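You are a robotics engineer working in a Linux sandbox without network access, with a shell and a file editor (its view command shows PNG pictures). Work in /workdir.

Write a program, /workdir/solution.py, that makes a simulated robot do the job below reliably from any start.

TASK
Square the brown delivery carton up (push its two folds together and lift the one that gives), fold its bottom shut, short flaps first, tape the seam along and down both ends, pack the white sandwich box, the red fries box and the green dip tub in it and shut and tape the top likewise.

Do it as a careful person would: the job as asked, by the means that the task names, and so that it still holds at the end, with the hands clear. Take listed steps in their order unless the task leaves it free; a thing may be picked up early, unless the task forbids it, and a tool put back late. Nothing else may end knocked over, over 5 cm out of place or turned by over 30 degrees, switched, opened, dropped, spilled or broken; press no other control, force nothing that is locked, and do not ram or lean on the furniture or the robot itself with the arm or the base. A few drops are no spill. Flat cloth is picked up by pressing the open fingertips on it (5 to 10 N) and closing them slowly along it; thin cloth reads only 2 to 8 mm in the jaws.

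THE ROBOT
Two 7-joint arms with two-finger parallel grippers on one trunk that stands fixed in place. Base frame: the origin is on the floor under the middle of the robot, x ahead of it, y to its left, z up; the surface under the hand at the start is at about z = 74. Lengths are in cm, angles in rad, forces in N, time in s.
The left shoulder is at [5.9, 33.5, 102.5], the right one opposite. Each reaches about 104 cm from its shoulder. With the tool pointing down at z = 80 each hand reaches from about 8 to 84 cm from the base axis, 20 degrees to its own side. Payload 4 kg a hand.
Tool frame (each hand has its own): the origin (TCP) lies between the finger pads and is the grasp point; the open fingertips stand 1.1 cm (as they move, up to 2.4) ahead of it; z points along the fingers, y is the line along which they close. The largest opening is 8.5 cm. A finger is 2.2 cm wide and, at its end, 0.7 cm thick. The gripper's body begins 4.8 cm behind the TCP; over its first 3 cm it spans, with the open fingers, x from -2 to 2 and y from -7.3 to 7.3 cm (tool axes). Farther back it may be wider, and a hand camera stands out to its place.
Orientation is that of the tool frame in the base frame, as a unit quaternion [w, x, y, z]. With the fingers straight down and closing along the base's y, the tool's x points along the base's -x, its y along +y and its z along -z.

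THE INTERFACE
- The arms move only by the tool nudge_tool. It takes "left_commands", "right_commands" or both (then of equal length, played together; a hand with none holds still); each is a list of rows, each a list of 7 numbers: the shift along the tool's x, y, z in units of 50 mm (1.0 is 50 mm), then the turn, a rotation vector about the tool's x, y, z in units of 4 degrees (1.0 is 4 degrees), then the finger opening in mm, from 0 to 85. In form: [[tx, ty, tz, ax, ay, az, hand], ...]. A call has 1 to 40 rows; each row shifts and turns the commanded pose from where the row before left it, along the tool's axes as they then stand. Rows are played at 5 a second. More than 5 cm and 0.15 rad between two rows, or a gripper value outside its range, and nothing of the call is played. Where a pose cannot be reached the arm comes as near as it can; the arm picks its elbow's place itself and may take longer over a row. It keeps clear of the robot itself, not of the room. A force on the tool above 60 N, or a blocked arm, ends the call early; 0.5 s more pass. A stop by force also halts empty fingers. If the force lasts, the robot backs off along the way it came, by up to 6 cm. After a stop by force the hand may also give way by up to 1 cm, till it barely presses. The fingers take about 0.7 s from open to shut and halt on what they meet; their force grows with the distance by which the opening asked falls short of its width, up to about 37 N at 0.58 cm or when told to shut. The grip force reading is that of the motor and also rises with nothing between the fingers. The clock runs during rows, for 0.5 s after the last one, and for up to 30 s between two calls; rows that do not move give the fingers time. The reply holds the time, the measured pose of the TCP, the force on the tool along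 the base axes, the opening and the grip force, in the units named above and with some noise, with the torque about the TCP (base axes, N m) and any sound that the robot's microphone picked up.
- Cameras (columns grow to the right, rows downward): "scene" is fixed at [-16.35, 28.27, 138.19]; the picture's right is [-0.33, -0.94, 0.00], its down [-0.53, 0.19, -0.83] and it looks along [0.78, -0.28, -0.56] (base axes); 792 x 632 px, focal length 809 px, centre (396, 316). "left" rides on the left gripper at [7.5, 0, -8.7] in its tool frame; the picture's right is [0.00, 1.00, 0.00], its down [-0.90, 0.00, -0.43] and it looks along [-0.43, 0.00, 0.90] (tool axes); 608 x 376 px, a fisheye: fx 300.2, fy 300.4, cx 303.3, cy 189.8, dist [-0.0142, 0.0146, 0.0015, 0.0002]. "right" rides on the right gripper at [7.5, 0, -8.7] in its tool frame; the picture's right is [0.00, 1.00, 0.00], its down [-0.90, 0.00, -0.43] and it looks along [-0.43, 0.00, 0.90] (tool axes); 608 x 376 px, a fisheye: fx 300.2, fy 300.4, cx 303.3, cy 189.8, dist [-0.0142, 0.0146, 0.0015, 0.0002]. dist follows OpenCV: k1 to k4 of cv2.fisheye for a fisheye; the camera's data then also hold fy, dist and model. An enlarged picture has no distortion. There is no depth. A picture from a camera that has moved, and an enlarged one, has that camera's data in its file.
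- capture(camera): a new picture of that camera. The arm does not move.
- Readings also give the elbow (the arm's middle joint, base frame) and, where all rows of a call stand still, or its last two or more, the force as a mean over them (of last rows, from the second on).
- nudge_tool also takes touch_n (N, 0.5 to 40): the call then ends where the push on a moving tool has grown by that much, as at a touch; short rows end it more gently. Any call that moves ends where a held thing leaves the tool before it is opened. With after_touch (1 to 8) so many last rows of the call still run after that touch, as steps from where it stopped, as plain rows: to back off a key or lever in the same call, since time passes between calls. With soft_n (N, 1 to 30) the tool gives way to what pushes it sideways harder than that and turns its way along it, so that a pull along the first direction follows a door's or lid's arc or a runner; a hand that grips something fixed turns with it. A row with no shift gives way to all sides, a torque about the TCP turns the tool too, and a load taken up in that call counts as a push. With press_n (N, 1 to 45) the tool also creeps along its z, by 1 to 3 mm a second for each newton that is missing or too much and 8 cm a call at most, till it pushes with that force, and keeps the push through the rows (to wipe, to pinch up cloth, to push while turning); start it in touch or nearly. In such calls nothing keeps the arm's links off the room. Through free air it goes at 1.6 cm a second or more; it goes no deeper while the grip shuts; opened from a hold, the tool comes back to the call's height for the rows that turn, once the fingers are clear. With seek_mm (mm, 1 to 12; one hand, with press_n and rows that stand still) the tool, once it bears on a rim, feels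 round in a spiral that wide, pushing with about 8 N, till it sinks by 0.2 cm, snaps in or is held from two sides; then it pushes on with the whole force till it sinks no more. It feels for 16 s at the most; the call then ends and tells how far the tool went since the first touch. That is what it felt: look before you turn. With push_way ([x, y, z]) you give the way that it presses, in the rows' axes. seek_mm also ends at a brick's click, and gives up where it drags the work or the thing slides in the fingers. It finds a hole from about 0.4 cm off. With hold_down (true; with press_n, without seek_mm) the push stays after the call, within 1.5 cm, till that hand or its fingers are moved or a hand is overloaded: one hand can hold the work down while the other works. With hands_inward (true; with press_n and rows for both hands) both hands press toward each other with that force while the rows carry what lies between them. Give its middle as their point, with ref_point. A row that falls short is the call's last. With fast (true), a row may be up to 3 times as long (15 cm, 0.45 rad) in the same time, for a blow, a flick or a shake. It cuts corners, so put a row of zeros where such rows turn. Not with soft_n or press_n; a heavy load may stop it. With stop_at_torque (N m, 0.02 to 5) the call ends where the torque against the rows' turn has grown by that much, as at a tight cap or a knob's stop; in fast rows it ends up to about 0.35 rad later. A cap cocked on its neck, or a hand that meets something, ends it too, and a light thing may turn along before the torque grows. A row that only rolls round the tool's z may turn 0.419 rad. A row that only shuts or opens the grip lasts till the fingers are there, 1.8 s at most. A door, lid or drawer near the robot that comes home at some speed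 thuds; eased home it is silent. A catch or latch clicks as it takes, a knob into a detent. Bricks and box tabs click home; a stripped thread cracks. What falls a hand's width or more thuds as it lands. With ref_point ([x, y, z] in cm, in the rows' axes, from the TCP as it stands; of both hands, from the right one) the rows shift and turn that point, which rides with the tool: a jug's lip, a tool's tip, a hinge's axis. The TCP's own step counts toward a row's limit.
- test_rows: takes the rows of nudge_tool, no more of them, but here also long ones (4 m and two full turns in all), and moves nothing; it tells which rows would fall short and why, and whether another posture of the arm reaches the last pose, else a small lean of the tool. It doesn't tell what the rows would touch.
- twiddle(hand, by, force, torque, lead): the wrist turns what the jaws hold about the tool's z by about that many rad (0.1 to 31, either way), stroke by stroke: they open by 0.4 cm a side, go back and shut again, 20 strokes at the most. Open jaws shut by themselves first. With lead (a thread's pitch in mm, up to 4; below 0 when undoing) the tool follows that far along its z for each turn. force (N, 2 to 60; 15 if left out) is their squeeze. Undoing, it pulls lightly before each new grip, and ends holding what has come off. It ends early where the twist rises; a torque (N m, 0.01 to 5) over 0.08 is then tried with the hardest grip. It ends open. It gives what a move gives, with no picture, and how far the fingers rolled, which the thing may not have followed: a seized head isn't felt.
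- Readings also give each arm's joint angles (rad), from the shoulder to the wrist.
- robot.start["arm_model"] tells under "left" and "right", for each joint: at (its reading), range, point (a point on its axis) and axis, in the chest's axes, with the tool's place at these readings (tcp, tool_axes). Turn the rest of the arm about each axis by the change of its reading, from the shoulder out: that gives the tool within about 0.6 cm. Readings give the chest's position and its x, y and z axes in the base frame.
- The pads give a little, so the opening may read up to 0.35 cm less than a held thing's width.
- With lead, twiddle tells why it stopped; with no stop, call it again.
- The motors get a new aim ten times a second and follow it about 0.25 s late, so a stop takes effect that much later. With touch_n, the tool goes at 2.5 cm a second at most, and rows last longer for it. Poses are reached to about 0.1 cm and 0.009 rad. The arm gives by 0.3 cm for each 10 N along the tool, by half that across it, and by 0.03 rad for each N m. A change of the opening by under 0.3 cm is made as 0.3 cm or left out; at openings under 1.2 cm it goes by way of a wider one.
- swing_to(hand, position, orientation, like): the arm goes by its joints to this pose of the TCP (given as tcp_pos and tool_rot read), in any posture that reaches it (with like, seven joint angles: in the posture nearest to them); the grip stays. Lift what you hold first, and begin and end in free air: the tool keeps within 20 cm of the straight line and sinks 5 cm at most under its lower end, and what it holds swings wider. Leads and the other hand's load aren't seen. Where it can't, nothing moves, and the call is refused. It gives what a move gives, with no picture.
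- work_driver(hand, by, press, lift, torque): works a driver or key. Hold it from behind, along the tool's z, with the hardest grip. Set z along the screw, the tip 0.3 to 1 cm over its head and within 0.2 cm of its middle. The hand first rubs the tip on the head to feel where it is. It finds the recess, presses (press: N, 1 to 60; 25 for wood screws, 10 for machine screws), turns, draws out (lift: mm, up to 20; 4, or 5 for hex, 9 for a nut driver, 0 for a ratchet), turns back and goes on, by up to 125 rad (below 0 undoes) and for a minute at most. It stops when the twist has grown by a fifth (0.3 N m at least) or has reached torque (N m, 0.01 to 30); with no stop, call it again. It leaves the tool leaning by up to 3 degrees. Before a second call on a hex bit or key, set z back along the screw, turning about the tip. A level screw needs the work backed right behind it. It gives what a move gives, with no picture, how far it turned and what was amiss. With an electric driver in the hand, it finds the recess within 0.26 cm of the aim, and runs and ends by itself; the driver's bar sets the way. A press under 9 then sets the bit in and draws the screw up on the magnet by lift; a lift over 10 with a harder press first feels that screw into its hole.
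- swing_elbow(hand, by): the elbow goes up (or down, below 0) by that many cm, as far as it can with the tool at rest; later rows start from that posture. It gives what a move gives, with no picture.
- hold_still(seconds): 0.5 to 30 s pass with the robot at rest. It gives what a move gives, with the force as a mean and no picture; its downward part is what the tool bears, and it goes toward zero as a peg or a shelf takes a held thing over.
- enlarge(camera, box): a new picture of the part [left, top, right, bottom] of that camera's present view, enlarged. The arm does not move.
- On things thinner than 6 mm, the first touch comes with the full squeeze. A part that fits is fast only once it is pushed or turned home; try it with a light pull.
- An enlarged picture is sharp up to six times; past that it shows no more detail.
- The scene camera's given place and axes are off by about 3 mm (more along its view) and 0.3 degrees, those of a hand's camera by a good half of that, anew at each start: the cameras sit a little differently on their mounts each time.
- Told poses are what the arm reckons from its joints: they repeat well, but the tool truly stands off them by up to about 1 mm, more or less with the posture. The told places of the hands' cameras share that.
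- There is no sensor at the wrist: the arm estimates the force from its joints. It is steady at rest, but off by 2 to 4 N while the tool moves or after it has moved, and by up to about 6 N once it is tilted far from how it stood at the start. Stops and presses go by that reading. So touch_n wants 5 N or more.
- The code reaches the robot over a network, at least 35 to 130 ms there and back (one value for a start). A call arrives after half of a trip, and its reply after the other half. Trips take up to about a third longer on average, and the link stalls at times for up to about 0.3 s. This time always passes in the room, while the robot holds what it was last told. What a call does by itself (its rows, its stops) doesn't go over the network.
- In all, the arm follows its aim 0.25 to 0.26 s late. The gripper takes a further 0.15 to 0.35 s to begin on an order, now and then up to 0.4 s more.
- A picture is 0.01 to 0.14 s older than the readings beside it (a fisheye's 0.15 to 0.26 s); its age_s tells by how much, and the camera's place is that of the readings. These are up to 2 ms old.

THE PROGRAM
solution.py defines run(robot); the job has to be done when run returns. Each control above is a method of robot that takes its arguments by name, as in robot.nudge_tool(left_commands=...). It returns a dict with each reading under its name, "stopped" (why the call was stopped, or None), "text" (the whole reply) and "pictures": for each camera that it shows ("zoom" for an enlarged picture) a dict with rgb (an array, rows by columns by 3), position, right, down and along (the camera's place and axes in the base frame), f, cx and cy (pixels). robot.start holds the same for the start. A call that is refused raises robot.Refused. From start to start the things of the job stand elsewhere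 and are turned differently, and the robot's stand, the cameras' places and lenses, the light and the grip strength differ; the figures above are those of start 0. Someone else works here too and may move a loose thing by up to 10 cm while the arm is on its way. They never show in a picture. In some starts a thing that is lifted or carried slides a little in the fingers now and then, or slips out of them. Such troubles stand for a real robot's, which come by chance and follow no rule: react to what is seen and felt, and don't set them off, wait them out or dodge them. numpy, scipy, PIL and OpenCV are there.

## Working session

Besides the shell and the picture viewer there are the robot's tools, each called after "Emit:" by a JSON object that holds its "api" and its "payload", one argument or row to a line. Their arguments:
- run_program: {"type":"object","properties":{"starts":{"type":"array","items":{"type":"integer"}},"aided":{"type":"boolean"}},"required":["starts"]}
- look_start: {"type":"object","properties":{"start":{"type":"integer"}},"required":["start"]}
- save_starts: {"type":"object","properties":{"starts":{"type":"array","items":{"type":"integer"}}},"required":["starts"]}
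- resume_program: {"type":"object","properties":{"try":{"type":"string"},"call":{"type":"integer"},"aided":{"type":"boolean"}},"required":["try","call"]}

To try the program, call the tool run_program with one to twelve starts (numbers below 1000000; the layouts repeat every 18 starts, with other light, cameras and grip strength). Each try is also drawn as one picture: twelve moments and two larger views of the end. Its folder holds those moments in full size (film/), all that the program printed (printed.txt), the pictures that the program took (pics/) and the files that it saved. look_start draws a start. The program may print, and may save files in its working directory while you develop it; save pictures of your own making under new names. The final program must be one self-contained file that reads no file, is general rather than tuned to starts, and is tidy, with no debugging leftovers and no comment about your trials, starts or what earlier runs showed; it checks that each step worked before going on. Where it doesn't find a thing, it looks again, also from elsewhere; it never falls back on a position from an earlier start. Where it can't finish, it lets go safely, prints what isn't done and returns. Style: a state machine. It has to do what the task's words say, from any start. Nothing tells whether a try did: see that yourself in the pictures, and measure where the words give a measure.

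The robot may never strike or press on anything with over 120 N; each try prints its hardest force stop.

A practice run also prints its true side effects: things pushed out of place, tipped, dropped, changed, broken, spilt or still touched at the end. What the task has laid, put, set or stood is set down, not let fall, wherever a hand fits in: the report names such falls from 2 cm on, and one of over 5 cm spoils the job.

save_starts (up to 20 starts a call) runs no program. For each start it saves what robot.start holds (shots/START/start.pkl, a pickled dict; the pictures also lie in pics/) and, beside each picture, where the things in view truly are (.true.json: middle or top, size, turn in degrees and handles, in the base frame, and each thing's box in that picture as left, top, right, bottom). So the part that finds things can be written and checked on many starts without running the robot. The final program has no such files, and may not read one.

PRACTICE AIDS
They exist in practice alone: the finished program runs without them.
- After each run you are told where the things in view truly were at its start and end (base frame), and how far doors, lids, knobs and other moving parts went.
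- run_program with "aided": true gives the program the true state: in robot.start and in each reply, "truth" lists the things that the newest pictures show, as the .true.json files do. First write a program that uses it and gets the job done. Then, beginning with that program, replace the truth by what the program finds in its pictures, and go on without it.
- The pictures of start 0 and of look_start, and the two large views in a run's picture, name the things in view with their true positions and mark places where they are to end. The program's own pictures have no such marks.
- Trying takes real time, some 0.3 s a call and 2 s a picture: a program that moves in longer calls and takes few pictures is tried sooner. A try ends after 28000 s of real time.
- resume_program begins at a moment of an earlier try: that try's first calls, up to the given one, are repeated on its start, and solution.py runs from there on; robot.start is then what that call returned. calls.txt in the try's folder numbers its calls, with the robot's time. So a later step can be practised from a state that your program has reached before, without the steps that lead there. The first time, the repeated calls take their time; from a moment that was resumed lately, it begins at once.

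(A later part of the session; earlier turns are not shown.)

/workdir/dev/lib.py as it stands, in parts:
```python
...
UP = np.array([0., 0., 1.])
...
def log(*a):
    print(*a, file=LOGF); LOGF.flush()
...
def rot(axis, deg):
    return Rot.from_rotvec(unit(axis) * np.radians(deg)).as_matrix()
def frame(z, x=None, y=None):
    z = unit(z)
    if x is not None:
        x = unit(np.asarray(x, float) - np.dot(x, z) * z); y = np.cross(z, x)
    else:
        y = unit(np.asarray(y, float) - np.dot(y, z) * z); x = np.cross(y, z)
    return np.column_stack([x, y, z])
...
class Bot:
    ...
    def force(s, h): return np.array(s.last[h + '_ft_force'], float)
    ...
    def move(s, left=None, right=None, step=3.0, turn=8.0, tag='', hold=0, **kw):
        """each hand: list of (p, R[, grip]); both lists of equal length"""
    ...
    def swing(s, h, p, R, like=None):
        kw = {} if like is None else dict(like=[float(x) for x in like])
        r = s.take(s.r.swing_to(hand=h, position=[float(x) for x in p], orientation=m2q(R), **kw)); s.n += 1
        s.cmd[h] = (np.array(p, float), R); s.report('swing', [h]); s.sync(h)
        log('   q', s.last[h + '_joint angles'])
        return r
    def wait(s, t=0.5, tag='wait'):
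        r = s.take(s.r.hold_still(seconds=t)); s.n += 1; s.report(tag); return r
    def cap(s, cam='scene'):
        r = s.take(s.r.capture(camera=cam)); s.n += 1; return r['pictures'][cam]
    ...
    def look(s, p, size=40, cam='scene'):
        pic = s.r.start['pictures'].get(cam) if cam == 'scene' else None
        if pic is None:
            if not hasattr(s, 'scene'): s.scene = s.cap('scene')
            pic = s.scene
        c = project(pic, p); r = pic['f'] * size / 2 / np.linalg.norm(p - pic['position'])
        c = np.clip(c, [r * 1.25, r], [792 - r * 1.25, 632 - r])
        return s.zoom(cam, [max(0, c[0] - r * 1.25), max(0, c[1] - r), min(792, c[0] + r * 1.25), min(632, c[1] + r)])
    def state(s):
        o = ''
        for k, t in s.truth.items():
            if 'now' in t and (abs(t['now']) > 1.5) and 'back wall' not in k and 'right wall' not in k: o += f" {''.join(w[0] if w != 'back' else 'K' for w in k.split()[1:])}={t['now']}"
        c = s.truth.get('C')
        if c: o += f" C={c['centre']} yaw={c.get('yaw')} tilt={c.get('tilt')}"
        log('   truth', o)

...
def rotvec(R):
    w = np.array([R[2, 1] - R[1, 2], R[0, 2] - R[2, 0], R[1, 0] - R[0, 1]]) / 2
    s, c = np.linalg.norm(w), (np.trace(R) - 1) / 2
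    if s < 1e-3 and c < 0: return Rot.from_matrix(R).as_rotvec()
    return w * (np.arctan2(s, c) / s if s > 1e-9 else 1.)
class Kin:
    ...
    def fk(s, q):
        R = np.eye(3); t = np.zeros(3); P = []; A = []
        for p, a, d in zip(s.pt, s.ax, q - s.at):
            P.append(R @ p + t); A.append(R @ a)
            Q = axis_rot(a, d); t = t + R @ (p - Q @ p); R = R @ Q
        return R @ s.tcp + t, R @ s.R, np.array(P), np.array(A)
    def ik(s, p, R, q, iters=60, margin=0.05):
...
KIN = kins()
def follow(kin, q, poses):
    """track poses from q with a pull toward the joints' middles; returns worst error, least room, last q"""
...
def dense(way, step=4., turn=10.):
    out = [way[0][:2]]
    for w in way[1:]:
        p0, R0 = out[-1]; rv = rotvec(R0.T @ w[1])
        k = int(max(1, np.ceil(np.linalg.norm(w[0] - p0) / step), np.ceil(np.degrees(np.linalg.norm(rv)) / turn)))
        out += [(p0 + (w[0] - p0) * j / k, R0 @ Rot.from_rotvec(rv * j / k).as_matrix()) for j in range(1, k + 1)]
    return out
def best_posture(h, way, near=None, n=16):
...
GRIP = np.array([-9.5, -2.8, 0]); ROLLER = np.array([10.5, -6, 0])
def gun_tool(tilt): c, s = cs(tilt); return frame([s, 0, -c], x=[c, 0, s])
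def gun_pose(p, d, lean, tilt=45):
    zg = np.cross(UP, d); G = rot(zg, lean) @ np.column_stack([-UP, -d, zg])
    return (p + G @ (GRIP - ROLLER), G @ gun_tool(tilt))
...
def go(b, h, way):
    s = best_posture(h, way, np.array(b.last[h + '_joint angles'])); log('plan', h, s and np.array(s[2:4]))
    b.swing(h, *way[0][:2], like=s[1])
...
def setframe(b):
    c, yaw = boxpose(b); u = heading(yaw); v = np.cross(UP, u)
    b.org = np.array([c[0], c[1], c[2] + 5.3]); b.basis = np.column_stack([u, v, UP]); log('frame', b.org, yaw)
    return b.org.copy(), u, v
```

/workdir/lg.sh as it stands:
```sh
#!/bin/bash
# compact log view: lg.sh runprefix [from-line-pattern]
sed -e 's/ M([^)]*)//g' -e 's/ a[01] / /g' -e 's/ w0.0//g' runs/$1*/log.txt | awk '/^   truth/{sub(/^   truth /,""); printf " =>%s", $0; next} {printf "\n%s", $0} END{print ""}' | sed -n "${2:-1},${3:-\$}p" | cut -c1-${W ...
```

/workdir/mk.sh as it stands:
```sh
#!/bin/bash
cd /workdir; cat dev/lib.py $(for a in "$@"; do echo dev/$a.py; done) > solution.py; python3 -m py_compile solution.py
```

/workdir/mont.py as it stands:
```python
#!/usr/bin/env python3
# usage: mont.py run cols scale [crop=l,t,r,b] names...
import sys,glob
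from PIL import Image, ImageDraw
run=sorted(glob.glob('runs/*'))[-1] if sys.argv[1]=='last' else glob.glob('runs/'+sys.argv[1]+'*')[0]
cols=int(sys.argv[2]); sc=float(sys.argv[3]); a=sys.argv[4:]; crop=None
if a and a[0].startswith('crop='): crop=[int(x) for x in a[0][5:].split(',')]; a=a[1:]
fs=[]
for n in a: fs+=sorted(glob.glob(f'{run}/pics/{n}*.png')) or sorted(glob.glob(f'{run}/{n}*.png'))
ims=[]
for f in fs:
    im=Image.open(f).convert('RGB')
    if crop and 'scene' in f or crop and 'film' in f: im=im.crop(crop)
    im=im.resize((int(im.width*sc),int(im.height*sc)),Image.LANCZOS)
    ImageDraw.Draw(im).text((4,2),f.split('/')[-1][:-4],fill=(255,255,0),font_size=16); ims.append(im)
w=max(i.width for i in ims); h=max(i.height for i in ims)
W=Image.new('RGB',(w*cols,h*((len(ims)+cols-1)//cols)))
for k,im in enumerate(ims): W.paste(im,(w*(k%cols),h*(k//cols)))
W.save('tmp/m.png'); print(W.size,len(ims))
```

Emit:
{"api": "resume_program", "payload": {
  "try": "011_start12",
  "call": 59,
  "aided": true
}}

```text
start 12: the program ran to its end; ended at 256 s after 26 calls; force stops 0; side effects: none; picture: runs/014_start12/film.png
truly, at the start (base frame, cm): brown delivery carton middle [58.5, -17.5, 74.2], turned -90.0 degrees; white sandwich box middle [61.9, 16.9, 77.3], turned 70.0 degrees; brown delivery carton inside top [54.0, -17.5, 82.8], turned -90.0 degrees; red fries box middle [70.8, 13.4, 77.2], turned 65.0 degrees; green dip tub middle [79.1, 10.1, 77.1], turned 68.0 degrees; brown delivery carton back bottom flap middle [49.1, -34.5, 75.2], turned to 0.0 degrees (shut 90.0, open 0.0); brown delivery carton right bottom flap middle [49.5, -38.0, 74.5], turned to -0.0 degrees (shut 90.0, open 0.0); brown delivery carton back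 wall middle [58.5, -34.5, 75.2], turned to 178.0 degrees (shut 90.0, open 0.0); brown delivery carton front bottom flap middle [49.1, -17.5, 74.2], turned to 0.0 degrees (shut 90.0, open 0.0); brown delivery carton right wall middle [58.5, -38.0, 74.5], turned to 2.0 degrees (shut 90.0, open 0.0); brown delivery carton left bottom flap middle [49.5, -14.0, 74.9], turned to 0.0 degrees (shut 90.0, open 0.0); black order board middle [70.3, 13.6, 74.6], turned 68.0 degrees; brown delivery carton left wall middle [58.5, -14.0, 74.9], turned to 2.0 degrees (shut 90.0, open 0.0); brown delivery carton back top flap middle [67.9, -34.5, 75.2], turned to 0.0 degrees (shut 90.0, open 0.0); brown delivery carton right top flap middle [67.5, -38.0, 74.5], turned to -0.0 degrees (shut 90.0, open 0.0); brown delivery carton front top flap middle [67.9, -17.5, 74.2], turned to 0.0 degrees (shut 90.0, open 0.0)
truly, at the end (base frame, cm): brown delivery carton middle [51.7, -22.8, 87.6], turned -72.0 degrees; white sandwich box middle [62.0, 17.1, 77.3], turned 70.0 degrees; brown delivery carton inside top [59.9, -20.1, 92.1], turned -72.0 degrees; red fries box middle [70.8, 13.4, 77.2], turned 65.0 degrees; green dip tub middle [79.1, 10.1, 77.1], turned 68.0 degrees; brown delivery carton left bottom flap middle [57.4, -12.7, 92.6], turned to 86.5 degrees (shut 90.0, open 0.0); brown delivery carton left wall middle [56.1, -8.6, 87.6], turned to 89.4 degrees (shut 90.0, open 0.0); brown delivery carton back bottom flap middle [65.6, -18.4, 96.0], turned to 40.1 degrees (shut 90.0, open 0.0); brown delivery carton right bottom flap middle [62.4, -27.6, 92.5], turned to 87.0 degrees (shut 90.0, open 0.0); brown delivery carton front bottom flap middle [54.0, -22.0, 96.3], turned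 to 34.6 degrees (shut 90.0, open 0.0); brown delivery carton left top flap middle [56.1, -8.6, 78.7], turned to -0.0 degrees (shut 90.0, open 0.0); brown delivery carton back wall middle [68.2, -17.5, 87.6], turned to 90.6 degrees (shut 90.0, open 0.0); brown delivery carton right wall middle [63.7, -31.7, 87.6], turned to 89.4 degrees (shut 90.0, open 0.0); brown delivery carton back top flap middle [68.2, -17.5, 78.3], turned to 0.4 degrees (shut 90.0, open 0.0); brown delivery carton front top flap middle [51.7, -22.8, 78.3], turned to 0.7 degrees (shut 90.0, open 0.0); brown delivery carton right top flap middle [63.7, -31.7, 78.7], turned to -0.0 degrees (shut 90.0, open 0.0)
truly, parts that move: brown delivery carton back bottom flap turns from 90 (shut) to 0 (open) degrees: 0 at the start, 0 to 74.3 on the way, 40.1 at the end; brown delivery carton right bottom flap turns from 90 (shut) to 0 (open) degrees: -0 at the start, -0 to 99 on the way, 87 at the end; brown delivery carton back wall turns from 90 (shut) to 0 (open) degrees: 178 at the start, 90.6 to 178 on the way, 90.6 at the end; brown delivery carton front bottom flap turns from 90 (shut) to 0 (open) degrees: 0 at the start, 0 to 74.5 on the way, 34.6 at the end; brown delivery carton right wall turns from 90 (shut) to 0 (open) degrees: 2 at the start, 2 to 89.4 on the way, 89.4 at the end; brown delivery carton left bottom flap turns from 90 (shut) to 0 (open) degrees: 0 at the start, 0 to 99.4 on the way, 86.5 at the end; brown delivery carton left wall turns from 90 (shut) to 0 (open) degrees: 2 at the start, 2 to 89.4 on the way, 89.4 at the end; brown delivery carton back top flap turns from 90 (shut) to 0 (open) degrees: 0 at the start, 0 to 1.6 on the way, 0.4 at the end
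```

```bash
cd /workdir; ./lg.sh 014 | sed 's/ tilt=90//';  ./mont.py 014 3 .6 crop=150,80,792,560 '09*scene' '1*scene'; tail -1 runs/014*/calls.txt
```

```text
frame [ 59.85 -19.95  92.9 ] -71.11975615699285
plan left [0.   0.26]
[2] swing |l p(-18.8 -8.7 6.4) e(-0.0 0.0 0.0) F(2.1 1.0 -1.7)
   q [-0.506, 1.307, -1.484, 2.269, 2.871, 0.478, -1.574]
plan right [0.   0.64]
[3] swing |r p(-0.1 5.5 13.0) e(-0.1 -0.0 -0.1) F(-2.5 -2.2 -1.4)
   q [0.042, 0.651, -0.435, 0.962, 0.267, 1.403, -0.066]
[4]  |l p(-18.8 -8.7 6.4) e(0.0 -0.0 -0.0) F(1.6 0.5 -1.3) w4.0 |r p(0.1 5.5 13.2) e(0.1 0.0 0.1) F(-3.6 -1.8 -0.3) w8.51
[6]  |l p(-11.7 -8.7 6.4) e(0.1 -0.0 0.0) F(1.0 -2.0 -1.1) w4.0
[7]  |l p(-11.8 -8.7 6.4) e(0.0 -0.0 0.0) F(1.3 -1.7 -1.1) w0.36 => rbf=78.6 lbf=78.9 lw=87.7 C=[51.5, -22.5, 87.6] yaw=-71.0
[8]  |r p(0.1 5.6 -0.3) e(0.1 0.1 0.1) F(-2.2 -1.6 3.1) w8.51 => rbf=98.6 lbf=99.0 lw=87.7 C=[51.5, -22.5, 87.6] yaw=-71.0
[10]  |l p(-11.8 -7.1 6.3) e(0.0 -0.1 0.1) F(1.9 -2.9 2.6) w0.36 => rbf=99.0 lbf=99.4 fbf=13.4 lw=87.8 C=[51.5, -22.4, 87.7] yaw=-71.0
[11]  |l p(-11.7 -4.0 4.6) e(0.1 0.0 0.1) F(-0.5 -2.3 3.4) w0.36 => rbf=98.9 lbf=99.2 fbf=43.9 lw=87.8 C=[51.6, -22.4, 87.6] yaw=-71.0
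[13]  |r p(10.0 5.5 15.2) e(0.0 -0.0 0.1) F(-3.0 -1.9 1.7) w8.51 => rbf=84.7 lbf=88.7 fbf=44.2 lw=87.8 Ktf=1.6 C=[51.7, -22.4, 87.6] yaw=-71.0
[14]  |l p(-11.7 -2.2 1.6) e(0.1 0.2 0.1) F(0.5 1.0 4.0) w0.36 => rbf=88.3 lbf=89.4 fbf=74.5 lw=87.9 C=[51.7, -22.5, 87.6] yaw=-71.0
[16]  |l p(-11.7 -4.4 4.9) e(0.1 0.0 0.0) F(0.8 -0.8 0.3) w0.36
[17]  |l p(-11.7 -4.4 4.9) e(0.1 0.0 0.0) F(0.8 -0.6 0.0) w3.0
[18]  |l p(-17.6 -4.4 4.9) e(0.2 0.1 0.0) F(1.7 -0.5 -0.8) w4.0 => rbf=84.2 lbf=88.5 fbf=39.9 lw=88.0 C=[51.5, -22.5, 87.6] yaw=-71.0
frame [ 59.85 -19.95  92.9 ] -71.56505117707799
[19]  |l p(-11.7 8.8 6.5) e(0.1 0.1 0.1) F(-0.0 -1.0 -2.1) w4.0
[20]  |l p(-11.6 8.8 6.5) e(0.2 0.1 0.1) F(0.5 -0.8 -2.3) w0.36 => rbf=84.2 lbf=88.5 fbf=39.9 lw=88.0 C=[51.6, -22.4, 87.6] yaw=-72.0
[22]  |l p(-11.6 2.3 1.6) e(0.2 -0.0 0.1) F(1.8 1.8 2.4) w0.36 => rbf=89.0 lbf=88.7 fbf=34.6 Kbf=74.3 lw=89.2 C=[51.6, -22.7, 87.6] yaw=-72.0
[23]  |l p(-11.6 4.4 4.9) e(0.2 -0.0 0.1) F(-0.4 -0.3 -2.7) w0.36
[24]  |l p(-11.6 4.4 4.9) e(0.2 -0.1 0.1) F(-0.5 -0.9 -2.0) w3.0
[25]  |l p(-17.6 4.4 4.9) e(0.2 -0.1 0.0) F(2.0 -1.0 -1.0) w4.0 => rbf=87.0 lbf=86.5 fbf=34.6 Kbf=40.1 lw=89.4 C=[51.7, -22.8, 87.6] yaw=-72.0
(1155, 576) 5
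85 255.6 s capture
```

View /workdir/tmp/m.png

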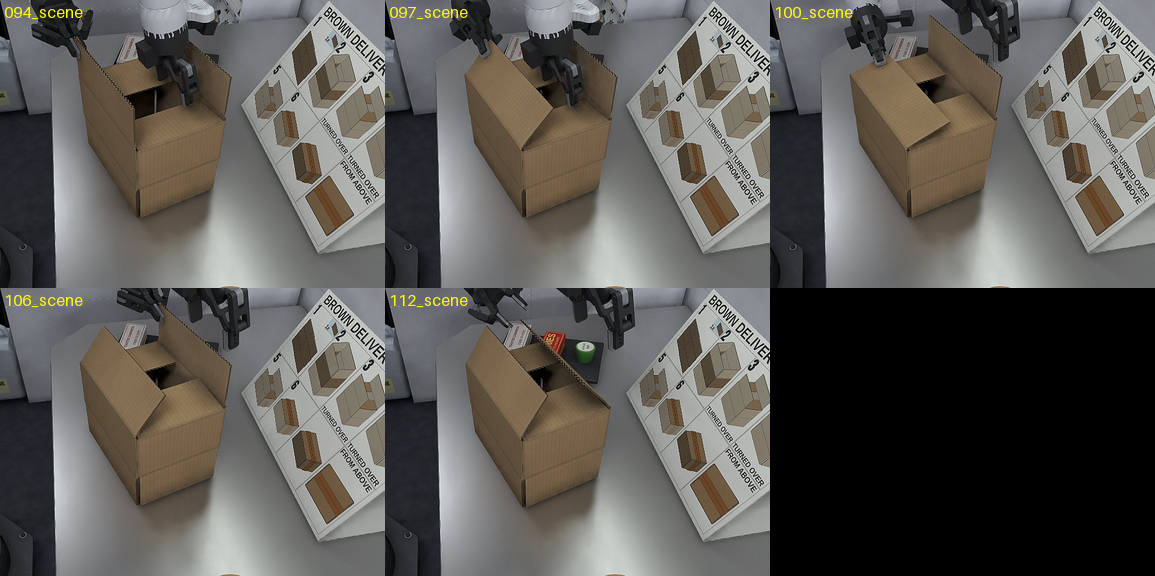

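```bash
cd /workdir
cat > dev/exp12.py <<'E'
def run(robot):
    b = Bot(robot); b.cap()
    c, u, v = setframe(b)
    b.move(left=(b.cmd['left'][0] + 8 * UP, None))
    hub = np.array([66.15, -58.1, 77.]); Rt = gun_tool(45); g = hub + GRIP
    go(b, 'right', [(g + 25 * UP, Rt), (g - 8 * Rt[:, 2], Rt), (g, Rt)])
    b.move(right=[(g - 8 * Rt[:, 2], Rt, 50), (g, Rt, 50)], step=2); b.move(right=(None, None, 0)); b.wait()
    b.move(right=[(g + 6 * UP, None), (g + 28 * UP, None)], step=2)
    Rl = rot(v, -40) @ frame(-UP, x=u)
    Pr = lambda h: (c - 3 * u + h * UP - Rl @ [-1.1, 0, 1.1], Rl, 85)
    go(b, 'left', [Pr(12), Pr(0)])
    for h in (8, 4, 1, .4, .1, -.2, -.5):
        b.move(left=Pr(h), step=1, hold=3, tag=str(h)); b.state()
        if b.force('left')[2] > 20: break
    b.cap()
    G = lambda x, h, lean: gun_pose(c + x * u + h * UP, -u, lean)
    way = [G(18, 6, -20), G(18, -4, -20), G(14, -4, -20), G(14, 1, -10), G(0, 1, 10), G(-14, 1, 50), G(-14, -5, 58)]
    go(b, 'right', way)
    b.move(right=[G(17, -4, -20), G(14.6, -4, -20)], step=1.5, hold=3); b.look(c + 12 * u, 25); b.cap('left')
E
./mk.sh exp12
```

```text
(no output)
```

Emit:
{"api": "resume_program", "payload": {
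  "try": "014_start12",
  "call": 85,
  "aided": true
}}

```text
start 12: the program crashed; ended at 289 s after 17 calls; force stops 0; side effects: order carton back bottom is still touched; order carton front bottom is still touched; order gun is still touched; picture: runs/015_start12/film.png
truly, at the start (base frame, cm): brown delivery carton middle [58.5, -17.5, 74.2], turned -90.0 degrees; white sandwich box middle [61.9, 16.9, 77.3], turned 70.0 degrees; brown delivery carton inside top [54.0, -17.5, 82.8], turned -90.0 degrees; red fries box middle [70.8, 13.4, 77.2], turned 65.0 degrees; green dip tub middle [79.1, 10.1, 77.1], turned 68.0 degrees; brown delivery carton back bottom flap middle [49.1, -34.5, 75.2], turned to 0.0 degrees (shut 90.0, open 0.0); brown delivery carton right bottom flap middle [49.5, -38.0, 74.5], turned to -0.0 degrees (shut 90.0, open 0.0); brown delivery carton back wall middle [58.5, -34.5, 75.2], turned to 178.0 degrees (shut 90.0, open 0.0); brown delivery carton front bottom flap middle [49.1, -17.5, 74.2], turned to 0.0 degrees (shut 90.0, open 0.0); brown delivery carton right wall middle [58.5, -38.0, 74.5], turned to 2.0 degrees (shut 90.0, open 0.0); brown delivery carton left bottom flap middle [49.5, -14.0, 74.9], turned to 0.0 degrees (shut 90.0, open 0.0); black order board middle [70.3, 13.6, 74.6], turned 68.0 degrees; brown delivery carton left wall middle [58.5, -14.0, 74.9], turned to 2.0 degrees (shut 90.0, open 0.0); brown delivery carton back top flap middle [67.9, -34.5, 75.2], turned to 0.0 degrees (shut 90.0, open 0.0); brown delivery carton right top flap middle [67.5, -38.0, 74.5], turned to -0.0 degrees (shut 90.0, open 0.0); brown delivery carton front top flap middle [67.9, -17.5, 74.2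], turned to 0.0 degrees (shut 90.0, open 0.0)
truly, at the end (base frame, cm): brown delivery carton middle [50.3, -27.5, 87.6], turned -70.0 degrees; white sandwich box middle [62.0, 17.1, 77.3], turned 70.0 degrees; brown delivery carton inside top [58.4, -24.6, 92.1], turned -70.0 degrees; red fries box middle [70.8, 13.4, 77.2], turned 65.0 degrees; green dip tub middle [79.1, 10.1, 77.1], turned 68.0 degrees; brown delivery carton left bottom flap middle [55.8, -17.2, 92.4], turned to 89.4 degrees (shut 90.0, open 0.0); brown delivery carton back bottom flap middle [63.2, -23.0, 94.9], turned to 59.1 degrees (shut 90.0, open 0.0); red tape gun middle [62.4, -59.2, 104.8], turned 0.0 degrees; brown delivery carton left wall middle [54.4, -13.1, 87.6], turned to 89.8 degrees (shut 90.0, open 0.0); brown delivery carton front bottom flap middle [54.3, -26.0, 93.2], turned to 83.9 degrees (shut 90.0, open 0.0); brown delivery carton back wall middle [66.7, -21.7, 87.6], turned to 90.2 degrees (shut 90.0, open 0.0); brown delivery carton right bottom flap middle [61.1, -32.0, 92.4], turned to 89.4 degrees (shut 90.0, open 0.0); brown delivery carton left top flap middle [54.4, -13.1, 78.6], turned to -0.0 degrees (shut 90.0, open 0.0); brown delivery carton back top flap middle [66.7, -21.7, 78.3], turned to 0.1 degrees (shut 90.0, open 0.0); brown delivery carton right wall middle [62.5, -36.1, 87.6], turned to 89.8 degrees (shut 90.0, open 0.0); brown delivery carton front top flap middle [50.4, -27.4, 78.3], turned to 2.1 degrees (shut 90.0, open 0.0)
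truly, parts that move: brown delivery carton back bottom flap turns from 90 (shut) to 0 (open) degrees: 0 at the start, 0 to 74.3 on the way, 59.1 at the end; brown delivery carton right bottom flap turns from 90 (shut) to 0 (open) degrees: -0 at the start, -0 to 99 on the way, 89.4 at the end; brown delivery carton back wall turns from 90 (shut) to 0 (open) degrees: 178 at the start, 90.2 to 178 on the way, 90.2 at the end; brown delivery carton front bottom flap turns from 90 (shut) to 0 (open) degrees: 0 at the start, 0 to 83.9 on the way, 83.9 at the end; brown delivery carton right wall turns from 90 (shut) to 0 (open) degrees: 2 at the start, 2 to 89.8 on the way, 89.8 at the end; brown delivery carton left bottom flap turns from 90 (shut) to 0 (open) degrees: 0 at the start, 0 to 99.4 on the way, 89.4 at the end; brown delivery carton left wall turns from 90 (shut) to 0 (open) degrees: 2 at the start, 2 to 89.8 on the way, 89.8 at the end; brown delivery carton back top flap turns from 90 (shut) to 0 (open) degrees: 0 at the start, 0 to 1.6 on the way, 0.1 at the end
Traceback (most recent call last):
  File "solution.py", line 283, in run
    go(b, 'right', way)
    ~~^^^^^^^^^^^^^^^^^
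  File "solution.py", line 254, in go
    b.swing(h, *way[0][:2], like=s[1])
    ~~~~~~~^^^^^^^^^^^^^^^^^^^^^^^^^^^
  File "solution.py", line 96, in swing
    r = s.take(s.r.swing_to(hand=h, position=[float(x) for x in p], orientation=m2q(R), **kw)); s.n += 1
               ~~~~~~~~~~~~^^^^^^^^^^^^^^^^^^^^^^^^^^^^^^^^^^^^^^^^^^^^^^^^^^^^^^^^^^^^^^^^^^
Refused: it found no way there; nothing moved
```

```bash
cd /workdir; ./lg.sh 015 | sed 's/ tilt=90//';  ./mont.py 015 3 .6 '11[5-9]*' '1[2-9]*'; tail -1 runs/015*/calls.txt
```

```text
frame [ 59.9  -20.15  92.9 ] -71.78857063943856
[2]  |l p(-17.7 4.4 12.9) e(0.1 0.1 0.0) F(0.9 1.4 -2.0) w4.0
plan right [0.  0.4]
[3] swing |r p(37.6 -15.8 9.1) e(-0.1 0.0 0.0) F(-1.4 -1.2 0.9) w8.51
   q [-1.531, 0.648, -1.187, 1.808, 0.417, 0.382, 0.318]
[4]  |r p(37.8 -15.8 -15.9) e(0.1 -0.0 -0.0) F(-3.1 -2.4 0.0) w5.04
[5]  |r p(37.7 -15.8 -15.9) e(0.0 0.0 -0.0) F(-4.3 -2.2 0.0) w2.21
[6] wait |l p(-17.7 4.4 12.9) e(0.1 0.0 0.1) F(1.5 1.2 -1.0) w4.0 |r p(37.7 -15.8 -15.9) e(0.0 0.0 -0.0) F(-4.4 -2.0 0.2) w2.21
[7]  |r p(37.7 -15.9 12.1) e(0.0 -0.1 -0.0) F(-3.2 -3.1 -3.8) w2.21
plan left [0.   1.04]
[8] swing |l p(-2.9 0.0 13.5) e(0.0 0.0 -0.0) F(-0.7 -2.0 -1.4) w4.0
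   q [0.119, 0.951, -1.281, 1.077, 0.798, 0.949, 0.161]
[9] 8 |l p(-2.8 -0.1 9.6) e(0.0 -0.1 0.0) F(-0.0 -2.0 -0.3) w8.51 => lbf=86.5 lw=89.4 Kbf=41.4 rbf=87.1 fbf=34.6 C=[52.2, -26.7, 87.6] yaw=-72.0
[10] 4 |l p(-2.8 0.1 5.8) e(0.0 0.1 0.2) F(0.1 -0.8 4.3) w8.6 => lbf=88.2 lw=89.7 Kbf=41.4 rbf=88.0 fbf=61.6 ftf=4.4 C=[50.8, -27.2, 87.6] yaw=-72.0 tilt=86
[11] 1 |l p(-2.8 0.0 3.1) e(0.1 0.0 0.6) F(-0.1 0.0 6.4) w8.6 => lbf=89.0 lw=89.7 Kbf=44.3 rbf=88.9 fbf=76.6 ftf=1.7 C=[50.3, -27.4, 87.6] yaw=-70.0
[12] 0.4 |l p(-2.8 -0.0 3.0) e(0.1 -0.0 1.1) F(-2.7 -1.2 12.3) w8.65 => lbf=89.1 lw=89.7 Kbf=45.6 rbf=89.0 fbf=77.6 ftf=1.6 C=[50.3, -27.4, 87.6] yaw=-70.0
[13] 0.1 |l p(-2.8 0.1 2.6) e(0.1 0.1 0.9) F(-0.7 0.0 9.8) w8.68 => lbf=89.3 lw=89.7 Kbf=50.9 rbf=89.2 fbf=81.1 ftf=2.1 C=[50.3, -27.5, 87.6] yaw=-70.0
[14] -0.2 |l p(-2.7 0.1 2.4) e(0.1 0.1 1.1) F(-0.3 0.6 11.2) w8.71 => lbf=89.3 lw=89.7 Kbf=53.9 rbf=89.3 fbf=82.1 ftf=2.1 C=[50.3, -27.5, 87.6] yaw=-70.0
[15] -0.5 |l p(-2.7 0.1 2.2) e(0.2 0.1 1.2) F(0.1 0.9 12.2) w8.76 => lbf=89.4 lw=89.7 Kbf=59.0 rbf=89.4 fbf=83.8 ftf=2.1 C=[50.3, -27.5, 87.6] yaw=-70.0
plan right [0.   0.36]
(1425, 379) 3
101 288.0 s capture
```

View /workdir/tmp/m.png

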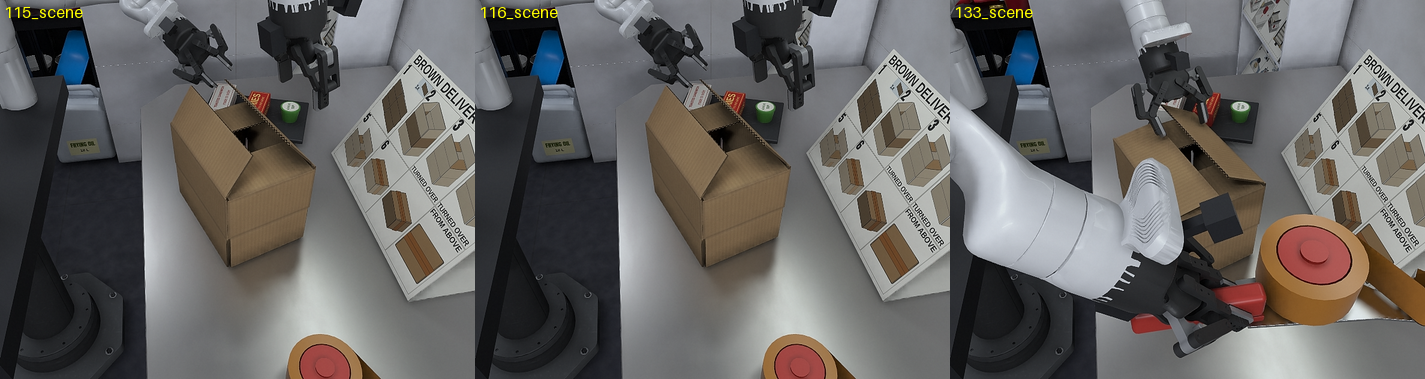

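```bash
cd /workdir; cat >> dev/lib.py <<'E'
def fits(b, h, way):
    p, R = b.cmd[h]; rows = []
    for w in dense([b.cmd[h]] + list(way), 60, 60)[1:][:40]:
        rows.append([float(x) for x in (*(R.T @ (w[0] - p) / 5), *(rotvec(R.T @ w[1]) / np.radians(4)), b.grip[h])]); p, R = w[:2]
    r = b.r.test_rows(**{h + '_commands': rows}); b.n += 1
    bad = r.get(h + ' hand would fall short'); log('test', h, str(bad)[:200])
    return not bad
E
python3 - <<'E'
s=open('/workdir/dev/exp12.py').read()
s=s.replace("""    go(b, 'right', [(g + 25 * UP, Rt), (g - 8 * Rt[:, 2], Rt), (g, Rt)])
""","""    b.move(right=[(b.cmd['right'][0] + 15 * u, None), (g + 25 * UP, Rt)], step=4); b.state()
""").replace("    go(b, 'left', [Pr(12), Pr(0)])\n","    fits(b, 'left', [Pr(12), Pr(0)]); b.move(left=Pr(12)); b.state(); log(b.last['left_joint angles'])\n").replace("""    go(b, 'right', way)
""","""    way = [G(24, 14, -20)] + way; fits(b, 'right', way); b.move(right=way[:2], turn=6); log(b.last['right_joint angles'], KIN['right'].lim)
""")
open('/workdir/dev/exp12.py','w').write(s)
E
./mk.sh exp12
```

```text
(no output)
```

Emit:
{"api": "resume_program", "payload": {
  "try": "014_start12",
  "call": 85,
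  "aided": true
}}

```text
start 12: the program ran to its end; ended at 295 s after 22 calls; force stops 0; side effects: order carton back bottom is still touched; order carton front bottom is still touched; order gun is still touched; picture: runs/016_start12/film.png
truly, at the start (base frame, cm): brown delivery carton middle [58.5, -17.5, 74.2], turned -90.0 degrees; white sandwich box middle [61.9, 16.9, 77.3], turned 70.0 degrees; brown delivery carton inside top [54.0, -17.5, 82.8], turned -90.0 degrees; red fries box middle [70.8, 13.4, 77.2], turned 65.0 degrees; green dip tub middle [79.1, 10.1, 77.1], turned 68.0 degrees; brown delivery carton back bottom flap middle [49.1, -34.5, 75.2], turned to 0.0 degrees (shut 90.0, open 0.0); brown delivery carton right bottom flap middle [49.5, -38.0, 74.5], turned to -0.0 degrees (shut 90.0, open 0.0); brown delivery carton back wall middle [58.5, -34.5, 75.2], turned to 178.0 degrees (shut 90.0, open 0.0); brown delivery carton front bottom flap middle [49.1, -17.5, 74.2], turned to 0.0 degrees (shut 90.0, open 0.0); brown delivery carton right wall middle [58.5, -38.0, 74.5], turned to 2.0 degrees (shut 90.0, open 0.0); brown delivery carton left bottom flap middle [49.5, -14.0, 74.9], turned to 0.0 degrees (shut 90.0, open 0.0); black order board middle [70.3, 13.6, 74.6], turned 68.0 degrees; brown delivery carton left wall middle [58.5, -14.0, 74.9], turned to 2.0 degrees (shut 90.0, open 0.0); brown delivery carton back top flap middle [67.9, -34.5, 75.2], turned to 0.0 degrees (shut 90.0, open 0.0); brown delivery carton right top flap middle [67.5, -38.0, 74.5], turned to -0.0 degrees (shut 90.0, open 0.0); brown delivery carton front top flap middle [67.9, -17.5, 74.2], turned to 0.0 degrees (shut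 90.0, open 0.0)
truly, at the end (base frame, cm): brown delivery carton middle [51.6, -22.8, 87.6], turned -72.0 degrees; brown delivery carton inside top [59.9, -20.1, 92.1], turned -72.0 degrees; red fries box middle [70.8, 13.4, 77.2], turned 65.0 degrees; green dip tub middle [79.1, 10.1, 77.1], turned 68.0 degrees; brown delivery carton front bottom flap middle [55.7, -21.5, 93.3], turned to 82.4 degrees (shut 90.0, open 0.0); brown delivery carton back bottom flap middle [64.1, -18.8, 93.2], turned to 82.9 degrees (shut 90.0, open 0.0); brown delivery carton left bottom flap middle [57.5, -12.6, 92.4], turned to 89.3 degrees (shut 90.0, open 0.0); red tape gun middle [67.3, -43.0, 100.5], turned 109.0 degrees; brown delivery carton right bottom flap middle [62.3, -27.6, 92.4], turned to 89.3 degrees (shut 90.0, open 0.0); brown delivery carton back wall middle [68.2, -17.5, 87.6], turned to 90.2 degrees (shut 90.0, open 0.0); brown delivery carton left wall middle [56.1, -8.5, 87.6], turned to 89.8 degrees (shut 90.0, open 0.0); brown delivery carton right wall middle [63.7, -31.7, 87.6], turned to 89.8 degrees (shut 90.0, open 0.0); brown delivery carton front top flap middle [51.7, -22.8, 78.3], turned to 0.9 degrees (shut 90.0, open 0.0); brown delivery carton right top flap middle [63.7, -31.7, 78.7], turned to -0.0 degrees (shut 90.0, open 0.0); carton leaflet middle [95.5, -26.0, 87.3], turned -90.0 degrees; black order board middle [70.3, 13.6, 74.6], turned 68.0 degrees
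truly, parts that move: brown delivery carton back bottom flap turns from 90 (shut) to 0 (open) degrees: 0 at the start, 0 to 82.9 on the way, 82.9 at the end; brown delivery carton right bottom flap turns from 90 (shut) to 0 (open) degrees: -0 at the start, -0 to 89.3 on the way, 89.3 at the end; brown delivery carton back wall turns from 90 (shut) to 0 (open) degrees: 178 at the start, 90.1 to 178 on the way, 90.2 at the end; brown delivery carton front bottom flap turns from 90 (shut) to 0 (open) degrees: 0 at the start, 0 to 82.4 on the way, 82.4 at the end; brown delivery carton right wall turns from 90 (shut) to 0 (open) degrees: 2 at the start, 2 to 89.9 on the way, 89.8 at the end; brown delivery carton left bottom flap turns from 90 (shut) to 0 (open) degrees: 0 at the start, 0 to 89.3 on the way, 89.3 at the end; brown delivery carton left wall turns from 90 (shut) to 0 (open) degrees: 2 at the start, 2 to 89.9 on the way, 89.8 at the end; brown delivery carton back top flap turns from 90 (shut) to 0 (open) degrees: 0 at the start, 0 to 0.4 on the way, 0.3 at the end
```

```bash
cd /workdir; ./lg.sh 016 | sed 's/ tilt=90//';  ./mont.py 016 3 .6 '1[2-9]*'; tail -1 runs/016*/calls.txt
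```

```text
frame [ 59.9  -20.15  92.9 ] -71.78857063943856
[2]  |l p(-17.7 4.4 13.0) e(0.1 0.1 0.1) F(0.7 0.5 -2.3) w4.0
[3]  |r p(37.7 -15.8 9.1) e(-0.0 0.1 -0.0) F(-2.6 -2.2 0.3) w8.51 => lbf=86.5 lw=89.4 Kbf=40.1 rbf=87.0 fbf=34.6 C=[51.7, -22.8, 87.6] yaw=-72.0
[4]  |r p(37.7 -15.8 -16.0) e(0.0 -0.0 -0.1) F(-1.0 -1.6 2.1) w5.04
[5]  |r p(37.7 -15.8 -16.0) e(-0.0 0.0 -0.1) F(-2.6 -2.3 1.4) w2.21
[6] wait |l p(-17.7 4.4 12.9) e(0.1 0.0 0.1) F(0.3 -0.8 -1.4) w4.0 |r p(37.7 -15.8 -16.0) e(-0.0 -0.0 -0.1) F(-1.7 -2.0 2.0) w2.21
[7]  |r p(37.7 -15.8 11.9) e(0.0 -0.0 -0.2) F(-2.3 -1.6 -2.4) w2.21
test left None
[9]  |l p(-2.8 -0.0 13.7) e(0.0 -0.0 0.1) F(1.4 -1.3 0.0) w8.51 => lbf=86.5 lw=89.4 Kbf=40.1 rbf=87.0 fbf=34.6 C=[51.7, -22.8, 87.6] yaw=-72.0
[0.12, 1.147, -1.696, 1.059, 1.244, 1.187, -0.003]
[10] 8 |l p(-2.8 0.0 9.6) e(0.1 0.0 0.1) F(0.6 -2.3 0.1) w8.51 => lbf=86.5 lw=89.4 Kbf=40.1 rbf=87.0 fbf=34.6 C=[51.7, -22.8, 87.6] yaw=-72.0
[11] 4 |l p(-2.8 -0.1 5.8) e(0.1 -0.1 0.2) F(1.9 -2.1 3.9) w8.57 => lbf=87.0 lw=89.8 Kbf=46.7 rbf=87.2 fbf=44.9 C=[51.7, -22.8, 87.6] yaw=-72.0
[12] 1 |l p(-2.6 -0.1 3.4) e(0.2 -0.1 0.8) F(3.2 -2.2 11.2) w8.68 => lbf=88.4 lw=89.9 Kbf=66.7 rbf=88.4 fbf=65.9 C=[51.7, -22.8, 87.6] yaw=-72.0
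[13] 0.4 |l p(-2.6 -0.1 2.9) e(0.3 -0.1 0.9) F(4.2 -1.0 11.6) w8.76 => lbf=88.7 lw=89.9 Kbf=71.7 rbf=88.7 fbf=71.2 C=[51.7, -22.8, 87.6] yaw=-72.0
[14] 0.1 |l p(-2.6 -0.1 2.7) e(0.3 -0.1 1.0) F(3.4 -0.4 12.4) w8.79 => lbf=88.8 lw=89.9 Kbf=74.4 rbf=88.9 fbf=73.7 C=[51.7, -22.8, 87.6] yaw=-72.0
[15] -0.2 |l p(-2.6 -0.1 2.4) e(0.3 -0.1 1.0) F(2.2 -0.8 13.4) w8.79 => lbf=89.0 lw=89.9 Kbf=77.7 rbf=89.0 fbf=77.1 C=[51.7, -22.8, 87.6] yaw=-72.0
[16] -0.5 |l p(-2.6 -0.1 2.0) e(0.3 -0.1 1.0) F(2.7 -1.2 13.9) w8.79 => lbf=89.2 lw=89.9 Kbf=81.2 rbf=89.2 fbf=80.9 C=[51.6, -22.8, 87.6] yaw=-72.0
test right row 3, 4, 9, 10 (row 3: joint 7 at its end (1 is at the shoulder); short by 1.1 cm and 0.14 rad; another posture of the arm reaches the last pose)
[19]  |r p(34.1 -0.6 30.7) e(6.3 -0.6 7.0) a8 F(-1.4 -2.2 -1.4) w2.21
   + ['right hand out of reach, approached as far as the arm can: row 30 (row 30: joint 7 at its end (1 is at the shoulder); short by 0.8 cm and 0.105 rad)']
[-0.778, 1.187, -2.609, 0.658, 1.628, 1.775, 3.058] [[-3.05  3.05]
 [-2.2   2.2 ]
 [-3.05  3.05]
 [ 0.03  2.53]
 [-3.05  3.05]
 [-2.04  2.04]
 [-3.05  3.05]]
[20]  |r p(24.4 -0.1 13.7) e(-0.1 -0.1 0.0) F(-1.6 -3.3 -2.5) w2.21
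(1425, 379) 3
107 295.4 s capture
```

View /workdir/tmp/m.png

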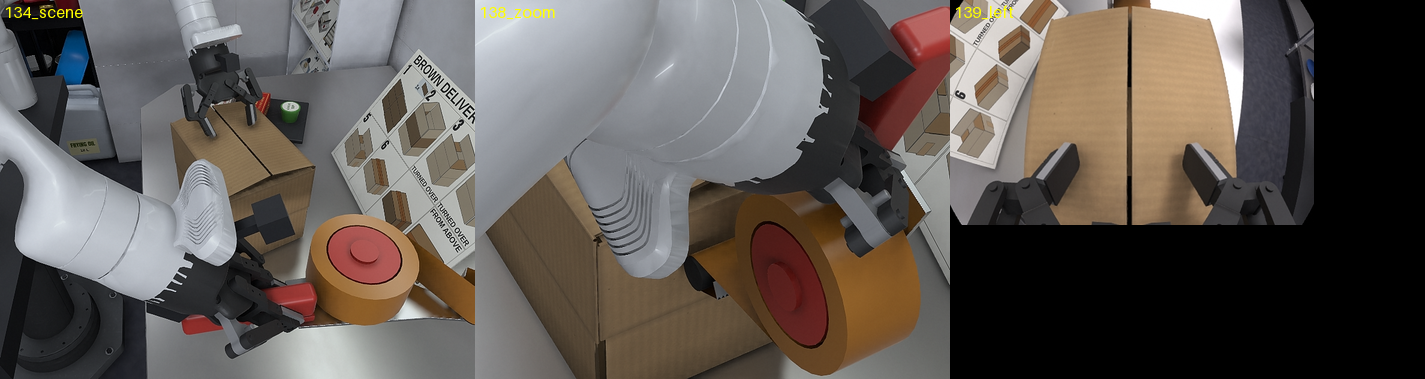

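```bash
cd /workdir; cat >> dev/lib.py <<'E'
def chain(b, h, q1, n=2):
    q0 = np.array(b.last[h + '_joint angles'])
    for k in range(1, n + 1):
        q = q0 + (q1 - q0) * k / n; p, R = KIN[h].fk(q)[:2]; log('via', p); b.swing(h, p, R, like=q)
E
cat > dev/exp13.py <<'E'
def run(robot):
    b = Bot(robot); b.cap()
    c, u, v = setframe(b); b.grip = dict(left=85, right=0)
    for i in range(5):
        b.move(left=(b.cmd['left'][0] - .4 * UP, None), hold=3); b.state()
        if b.force('left')[2] > 21: break
    G = lambda x, h, lean: gun_pose(c + x * u + h * UP, -u, lean)
    way = [G(26, 8, -20), G(18, -4, -20), G(14, -4, -20), G(14, 1, -10), G(0, 1, 10), G(-14, 1, 50), G(-14, -5, 58)]
    q, e = KIN['right'].ik(*way[0], [-.8, 1., -1.4, 1., -2., -1.2, -.3]); log(q, e, follow(KIN['right'], q, dense(way)), best_posture('right', way))
    chain(b, 'right', q, 3); fits(b, 'right', way)
    b.move(right=[G(17, -4, -20), G(14.6, -4, -20)], step=1.5, hold=3); b.look(c + 12 * u, 25); b.cap('right')
E
./mk.sh exp13
```

```text
(no output)
```

Emit:
{"api": "resume_program", "payload": {
  "try": "016_start12",
  "call": 102,
  "aided": true
}}

```text
start 12: the program crashed; ended at 294 s after 7 calls; force stops 0; side effects: order carton back bottom is still touched; order carton front bottom is still touched; order gun is still touched; picture: runs/017_start12/film.png
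truly, at the start (base frame, cm): brown delivery carton middle [58.5, -17.5, 74.2], turned -90.0 degrees; white sandwich box middle [61.9, 16.9, 77.3], turned 70.0 degrees; brown delivery carton inside top [54.0, -17.5, 82.8], turned -90.0 degrees; red fries box middle [70.8, 13.4, 77.2], turned 65.0 degrees; green dip tub middle [79.1, 10.1, 77.1], turned 68.0 degrees; brown delivery carton back bottom flap middle [49.1, -34.5, 75.2], turned to 0.0 degrees (shut 90.0, open 0.0); brown delivery carton right bottom flap middle [49.5, -38.0, 74.5], turned to -0.0 degrees (shut 90.0, open 0.0); brown delivery carton back wall middle [58.5, -34.5, 75.2], turned to 178.0 degrees (shut 90.0, open 0.0); brown delivery carton front bottom flap middle [49.1, -17.5, 74.2], turned to 0.0 degrees (shut 90.0, open 0.0); brown delivery carton right wall middle [58.5, -38.0, 74.5], turned to 2.0 degrees (shut 90.0, open 0.0); brown delivery carton left bottom flap middle [49.5, -14.0, 74.9], turned to 0.0 degrees (shut 90.0, open 0.0); black order board middle [70.3, 13.6, 74.6], turned 68.0 degrees; brown delivery carton left wall middle [58.5, -14.0, 74.9], turned to 2.0 degrees (shut 90.0, open 0.0); brown delivery carton back top flap middle [67.9, -34.5, 75.2], turned to 0.0 degrees (shut 90.0, open 0.0); brown delivery carton right top flap middle [67.5, -38.0, 74.5], turned to -0.0 degrees (shut 90.0, open 0.0); brown delivery carton front top flap middle [67.9, -17.5, 74.2], turned to 0.0 degrees (shut 90.0, open 0.0)
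truly, at the end (base frame, cm): brown delivery carton middle [51.6, -22.8, 87.6], turned -72.0 degrees; brown delivery carton inside top [59.9, -20.1, 92.1], turned -72.0 degrees; green dip tub middle [79.1, 10.1, 77.1], turned 68.0 degrees; brown delivery carton front bottom flap middle [55.7, -21.5, 92.7], turned to 90.3 degrees (shut 90.0, open 0.0); brown delivery carton back bottom flap middle [64.1, -18.8, 92.7], turned to 90.3 degrees (shut 90.0, open 0.0); brown delivery carton left bottom flap middle [57.5, -12.7, 92.3], turned to 90.0 degrees (shut 90.0, open 0.0); red tape gun middle [77.3, -71.5, 134.6], turned -52.0 degrees; brown delivery carton right bottom flap middle [62.3, -27.6, 92.3], turned to 90.0 degrees (shut 90.0, open 0.0); brown delivery carton back wall middle [68.2, -17.5, 87.6], turned to 90.1 degrees (shut 90.0, open 0.0); brown delivery carton left wall middle [56.1, -8.5, 87.6], turned to 89.9 degrees (shut 90.0, open 0.0); brown delivery carton right wall middle [63.7, -31.7, 87.6], turned to 89.9 degrees (shut 90.0, open 0.0); brown delivery carton front top flap middle [51.7, -22.8, 78.3], turned to 0.8 degrees (shut 90.0, open 0.0); brown delivery carton left top flap middle [56.1, -8.5, 78.6], turned to -0.0 degrees (shut 90.0, open 0.0); brown delivery carton right top flap middle [63.7, -31.7, 78.7], turned to -0.0 degrees (shut 90.0, open 0.0); carton leaflet middle [95.5, -26.0, 87.3], turned -90.0 degrees; black order board middle [70.3, 13.6, 74.6], turned 68.0 degrees
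truly, parts that move: brown delivery carton back bottom flap turns from 90 (shut) to 0 (open) degrees: 0 at the start, 0 to 90.3 on the way, 90.3 at the end; brown delivery carton right bottom flap turns from 90 (shut) to 0 (open) degrees: -0 at the start, -0 to 90 on the way, 90 at the end; brown delivery carton back wall turns from 90 (shut) to 0 (open) degrees: 178 at the start, 90.1 to 178 on the way, 90.1 at the end; brown delivery carton front bottom flap turns from 90 (shut) to 0 (open) degrees: 0 at the start, 0 to 90.3 on the way, 90.3 at the end; brown delivery carton right wall turns from 90 (shut) to 0 (open) degrees: 2 at the start, 2 to 89.9 on the way, 89.9 at the end; brown delivery carton left bottom flap turns from 90 (shut) to 0 (open) degrees: 0 at the start, 0 to 90 on the way, 90 at the end; brown delivery carton left wall turns from 90 (shut) to 0 (open) degrees: 2 at the start, 2 to 89.9 on the way, 89.9 at the end; brown delivery carton back top flap turns from 90 (shut) to 0 (open) degrees: 0 at the start, 0 to 0.4 on the way, 0.3 at the end
Traceback (most recent call last):
  File "solution.py", line 286, in run
    chain(b, 'right', q, 3); fits(b, 'right', way)
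    ~~~~~^^^^^^^^^^^^^^^^^^
  File "solution.py", line 276, in chain
    q = q0 + (q1 - q0) * k / n; p, R = KIN[h].fk(q)[:2]; log('via', p); b.swing(h, p, R, like=q)
                                                                        ~~~~~~~^^^^^^^^^^^^^^^^^
  File "solution.py", line 96, in swing
    r = s.take(s.r.swing_to(hand=h, position=[float(x) for x in p], orientation=m2q(R), **kw)); s.n += 1
               ~~~~~~~~~~~~^^^^^^^^^^^^^^^^^^^^^^^^^^^^^^^^^^^^^^^^^^^^^^^^^^^^^^^^^^^^^^^^^^
Refused: it found no way there; nothing moved
```

```bash
cd /workdir; ./lg.sh 017 | sed 's/ tilt=90//';  ./mont.py 017 3 .6 '1[4-9]*'; tail -1 runs/017*/calls.txt
```

```text
frame [ 59.9  -20.15  92.9 ] -71.78857063943856
[2]  |l p(-2.5 -0.1 1.6) e(0.0 -0.0 0.0) F(3.2 -0.3 13.4) w8.79 => fbf=85.4 Kbf=85.6 lbf=89.5 rbf=89.5 lw=89.9 C=[51.6, -22.8, 87.6] yaw=-72.0
[3]  |l p(-2.5 -0.1 1.3) e(0.0 -0.0 0.0) F(3.4 -0.8 13.4) w8.79 => fbf=90.0 Kbf=90.0 lbf=89.7 rbf=89.7 lw=89.9 C=[51.6, -22.8, 87.6] yaw=-72.0
[4]  |l p(-2.6 -0.1 1.2) e(0.0 -0.0 0.4) F(3.9 -0.7 17.3) w8.79 => fbf=90.3 Kbf=90.3 lbf=90.0 rbf=90.0 lw=89.9 C=[51.6, -22.8, 87.6] yaw=-72.0
[5]  |l p(-2.6 -0.1 1.2) e(0.0 -0.0 0.8) F(2.9 -0.7 21.1) w8.79 => fbf=90.3 Kbf=90.3 lbf=90.0 rbf=90.0 lw=89.9 C=[51.6, -22.8, 87.6] yaw=-72.0
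[-0.96  1.06 -1.77  0.69 -2.36 -1.44  0.22] 2.9948502622883826e-05 (np.float64(0.0009347620478632675), np.float64(0.3349199577911264), array([ 0.95,  0.86, -0.52,  1.43, -1.64, -1.66, -1.12])) (np.float64(0.35073494979637976), arr
via [ 73.73 -68.22 131.12]
[6] swing |r p(50.0 -1.9 38.1) e(0.0 -0.0 -0.1) F(-3.4 0.3 -3.9) w2.21
   q [-1.26, 0.651, -1.168, 1.403, -0.833, -0.157, 0.513]
via [ 74.47 -74.5  126.99]
108 293.6 s swing_toTraceback (most recent call last):
  File "/workdir/./mont.py", line 16, in <module>
    w=max(i.width for i in ims); h=max(i.height for i in ims)
ValueError: max() iterable argument is empty
```

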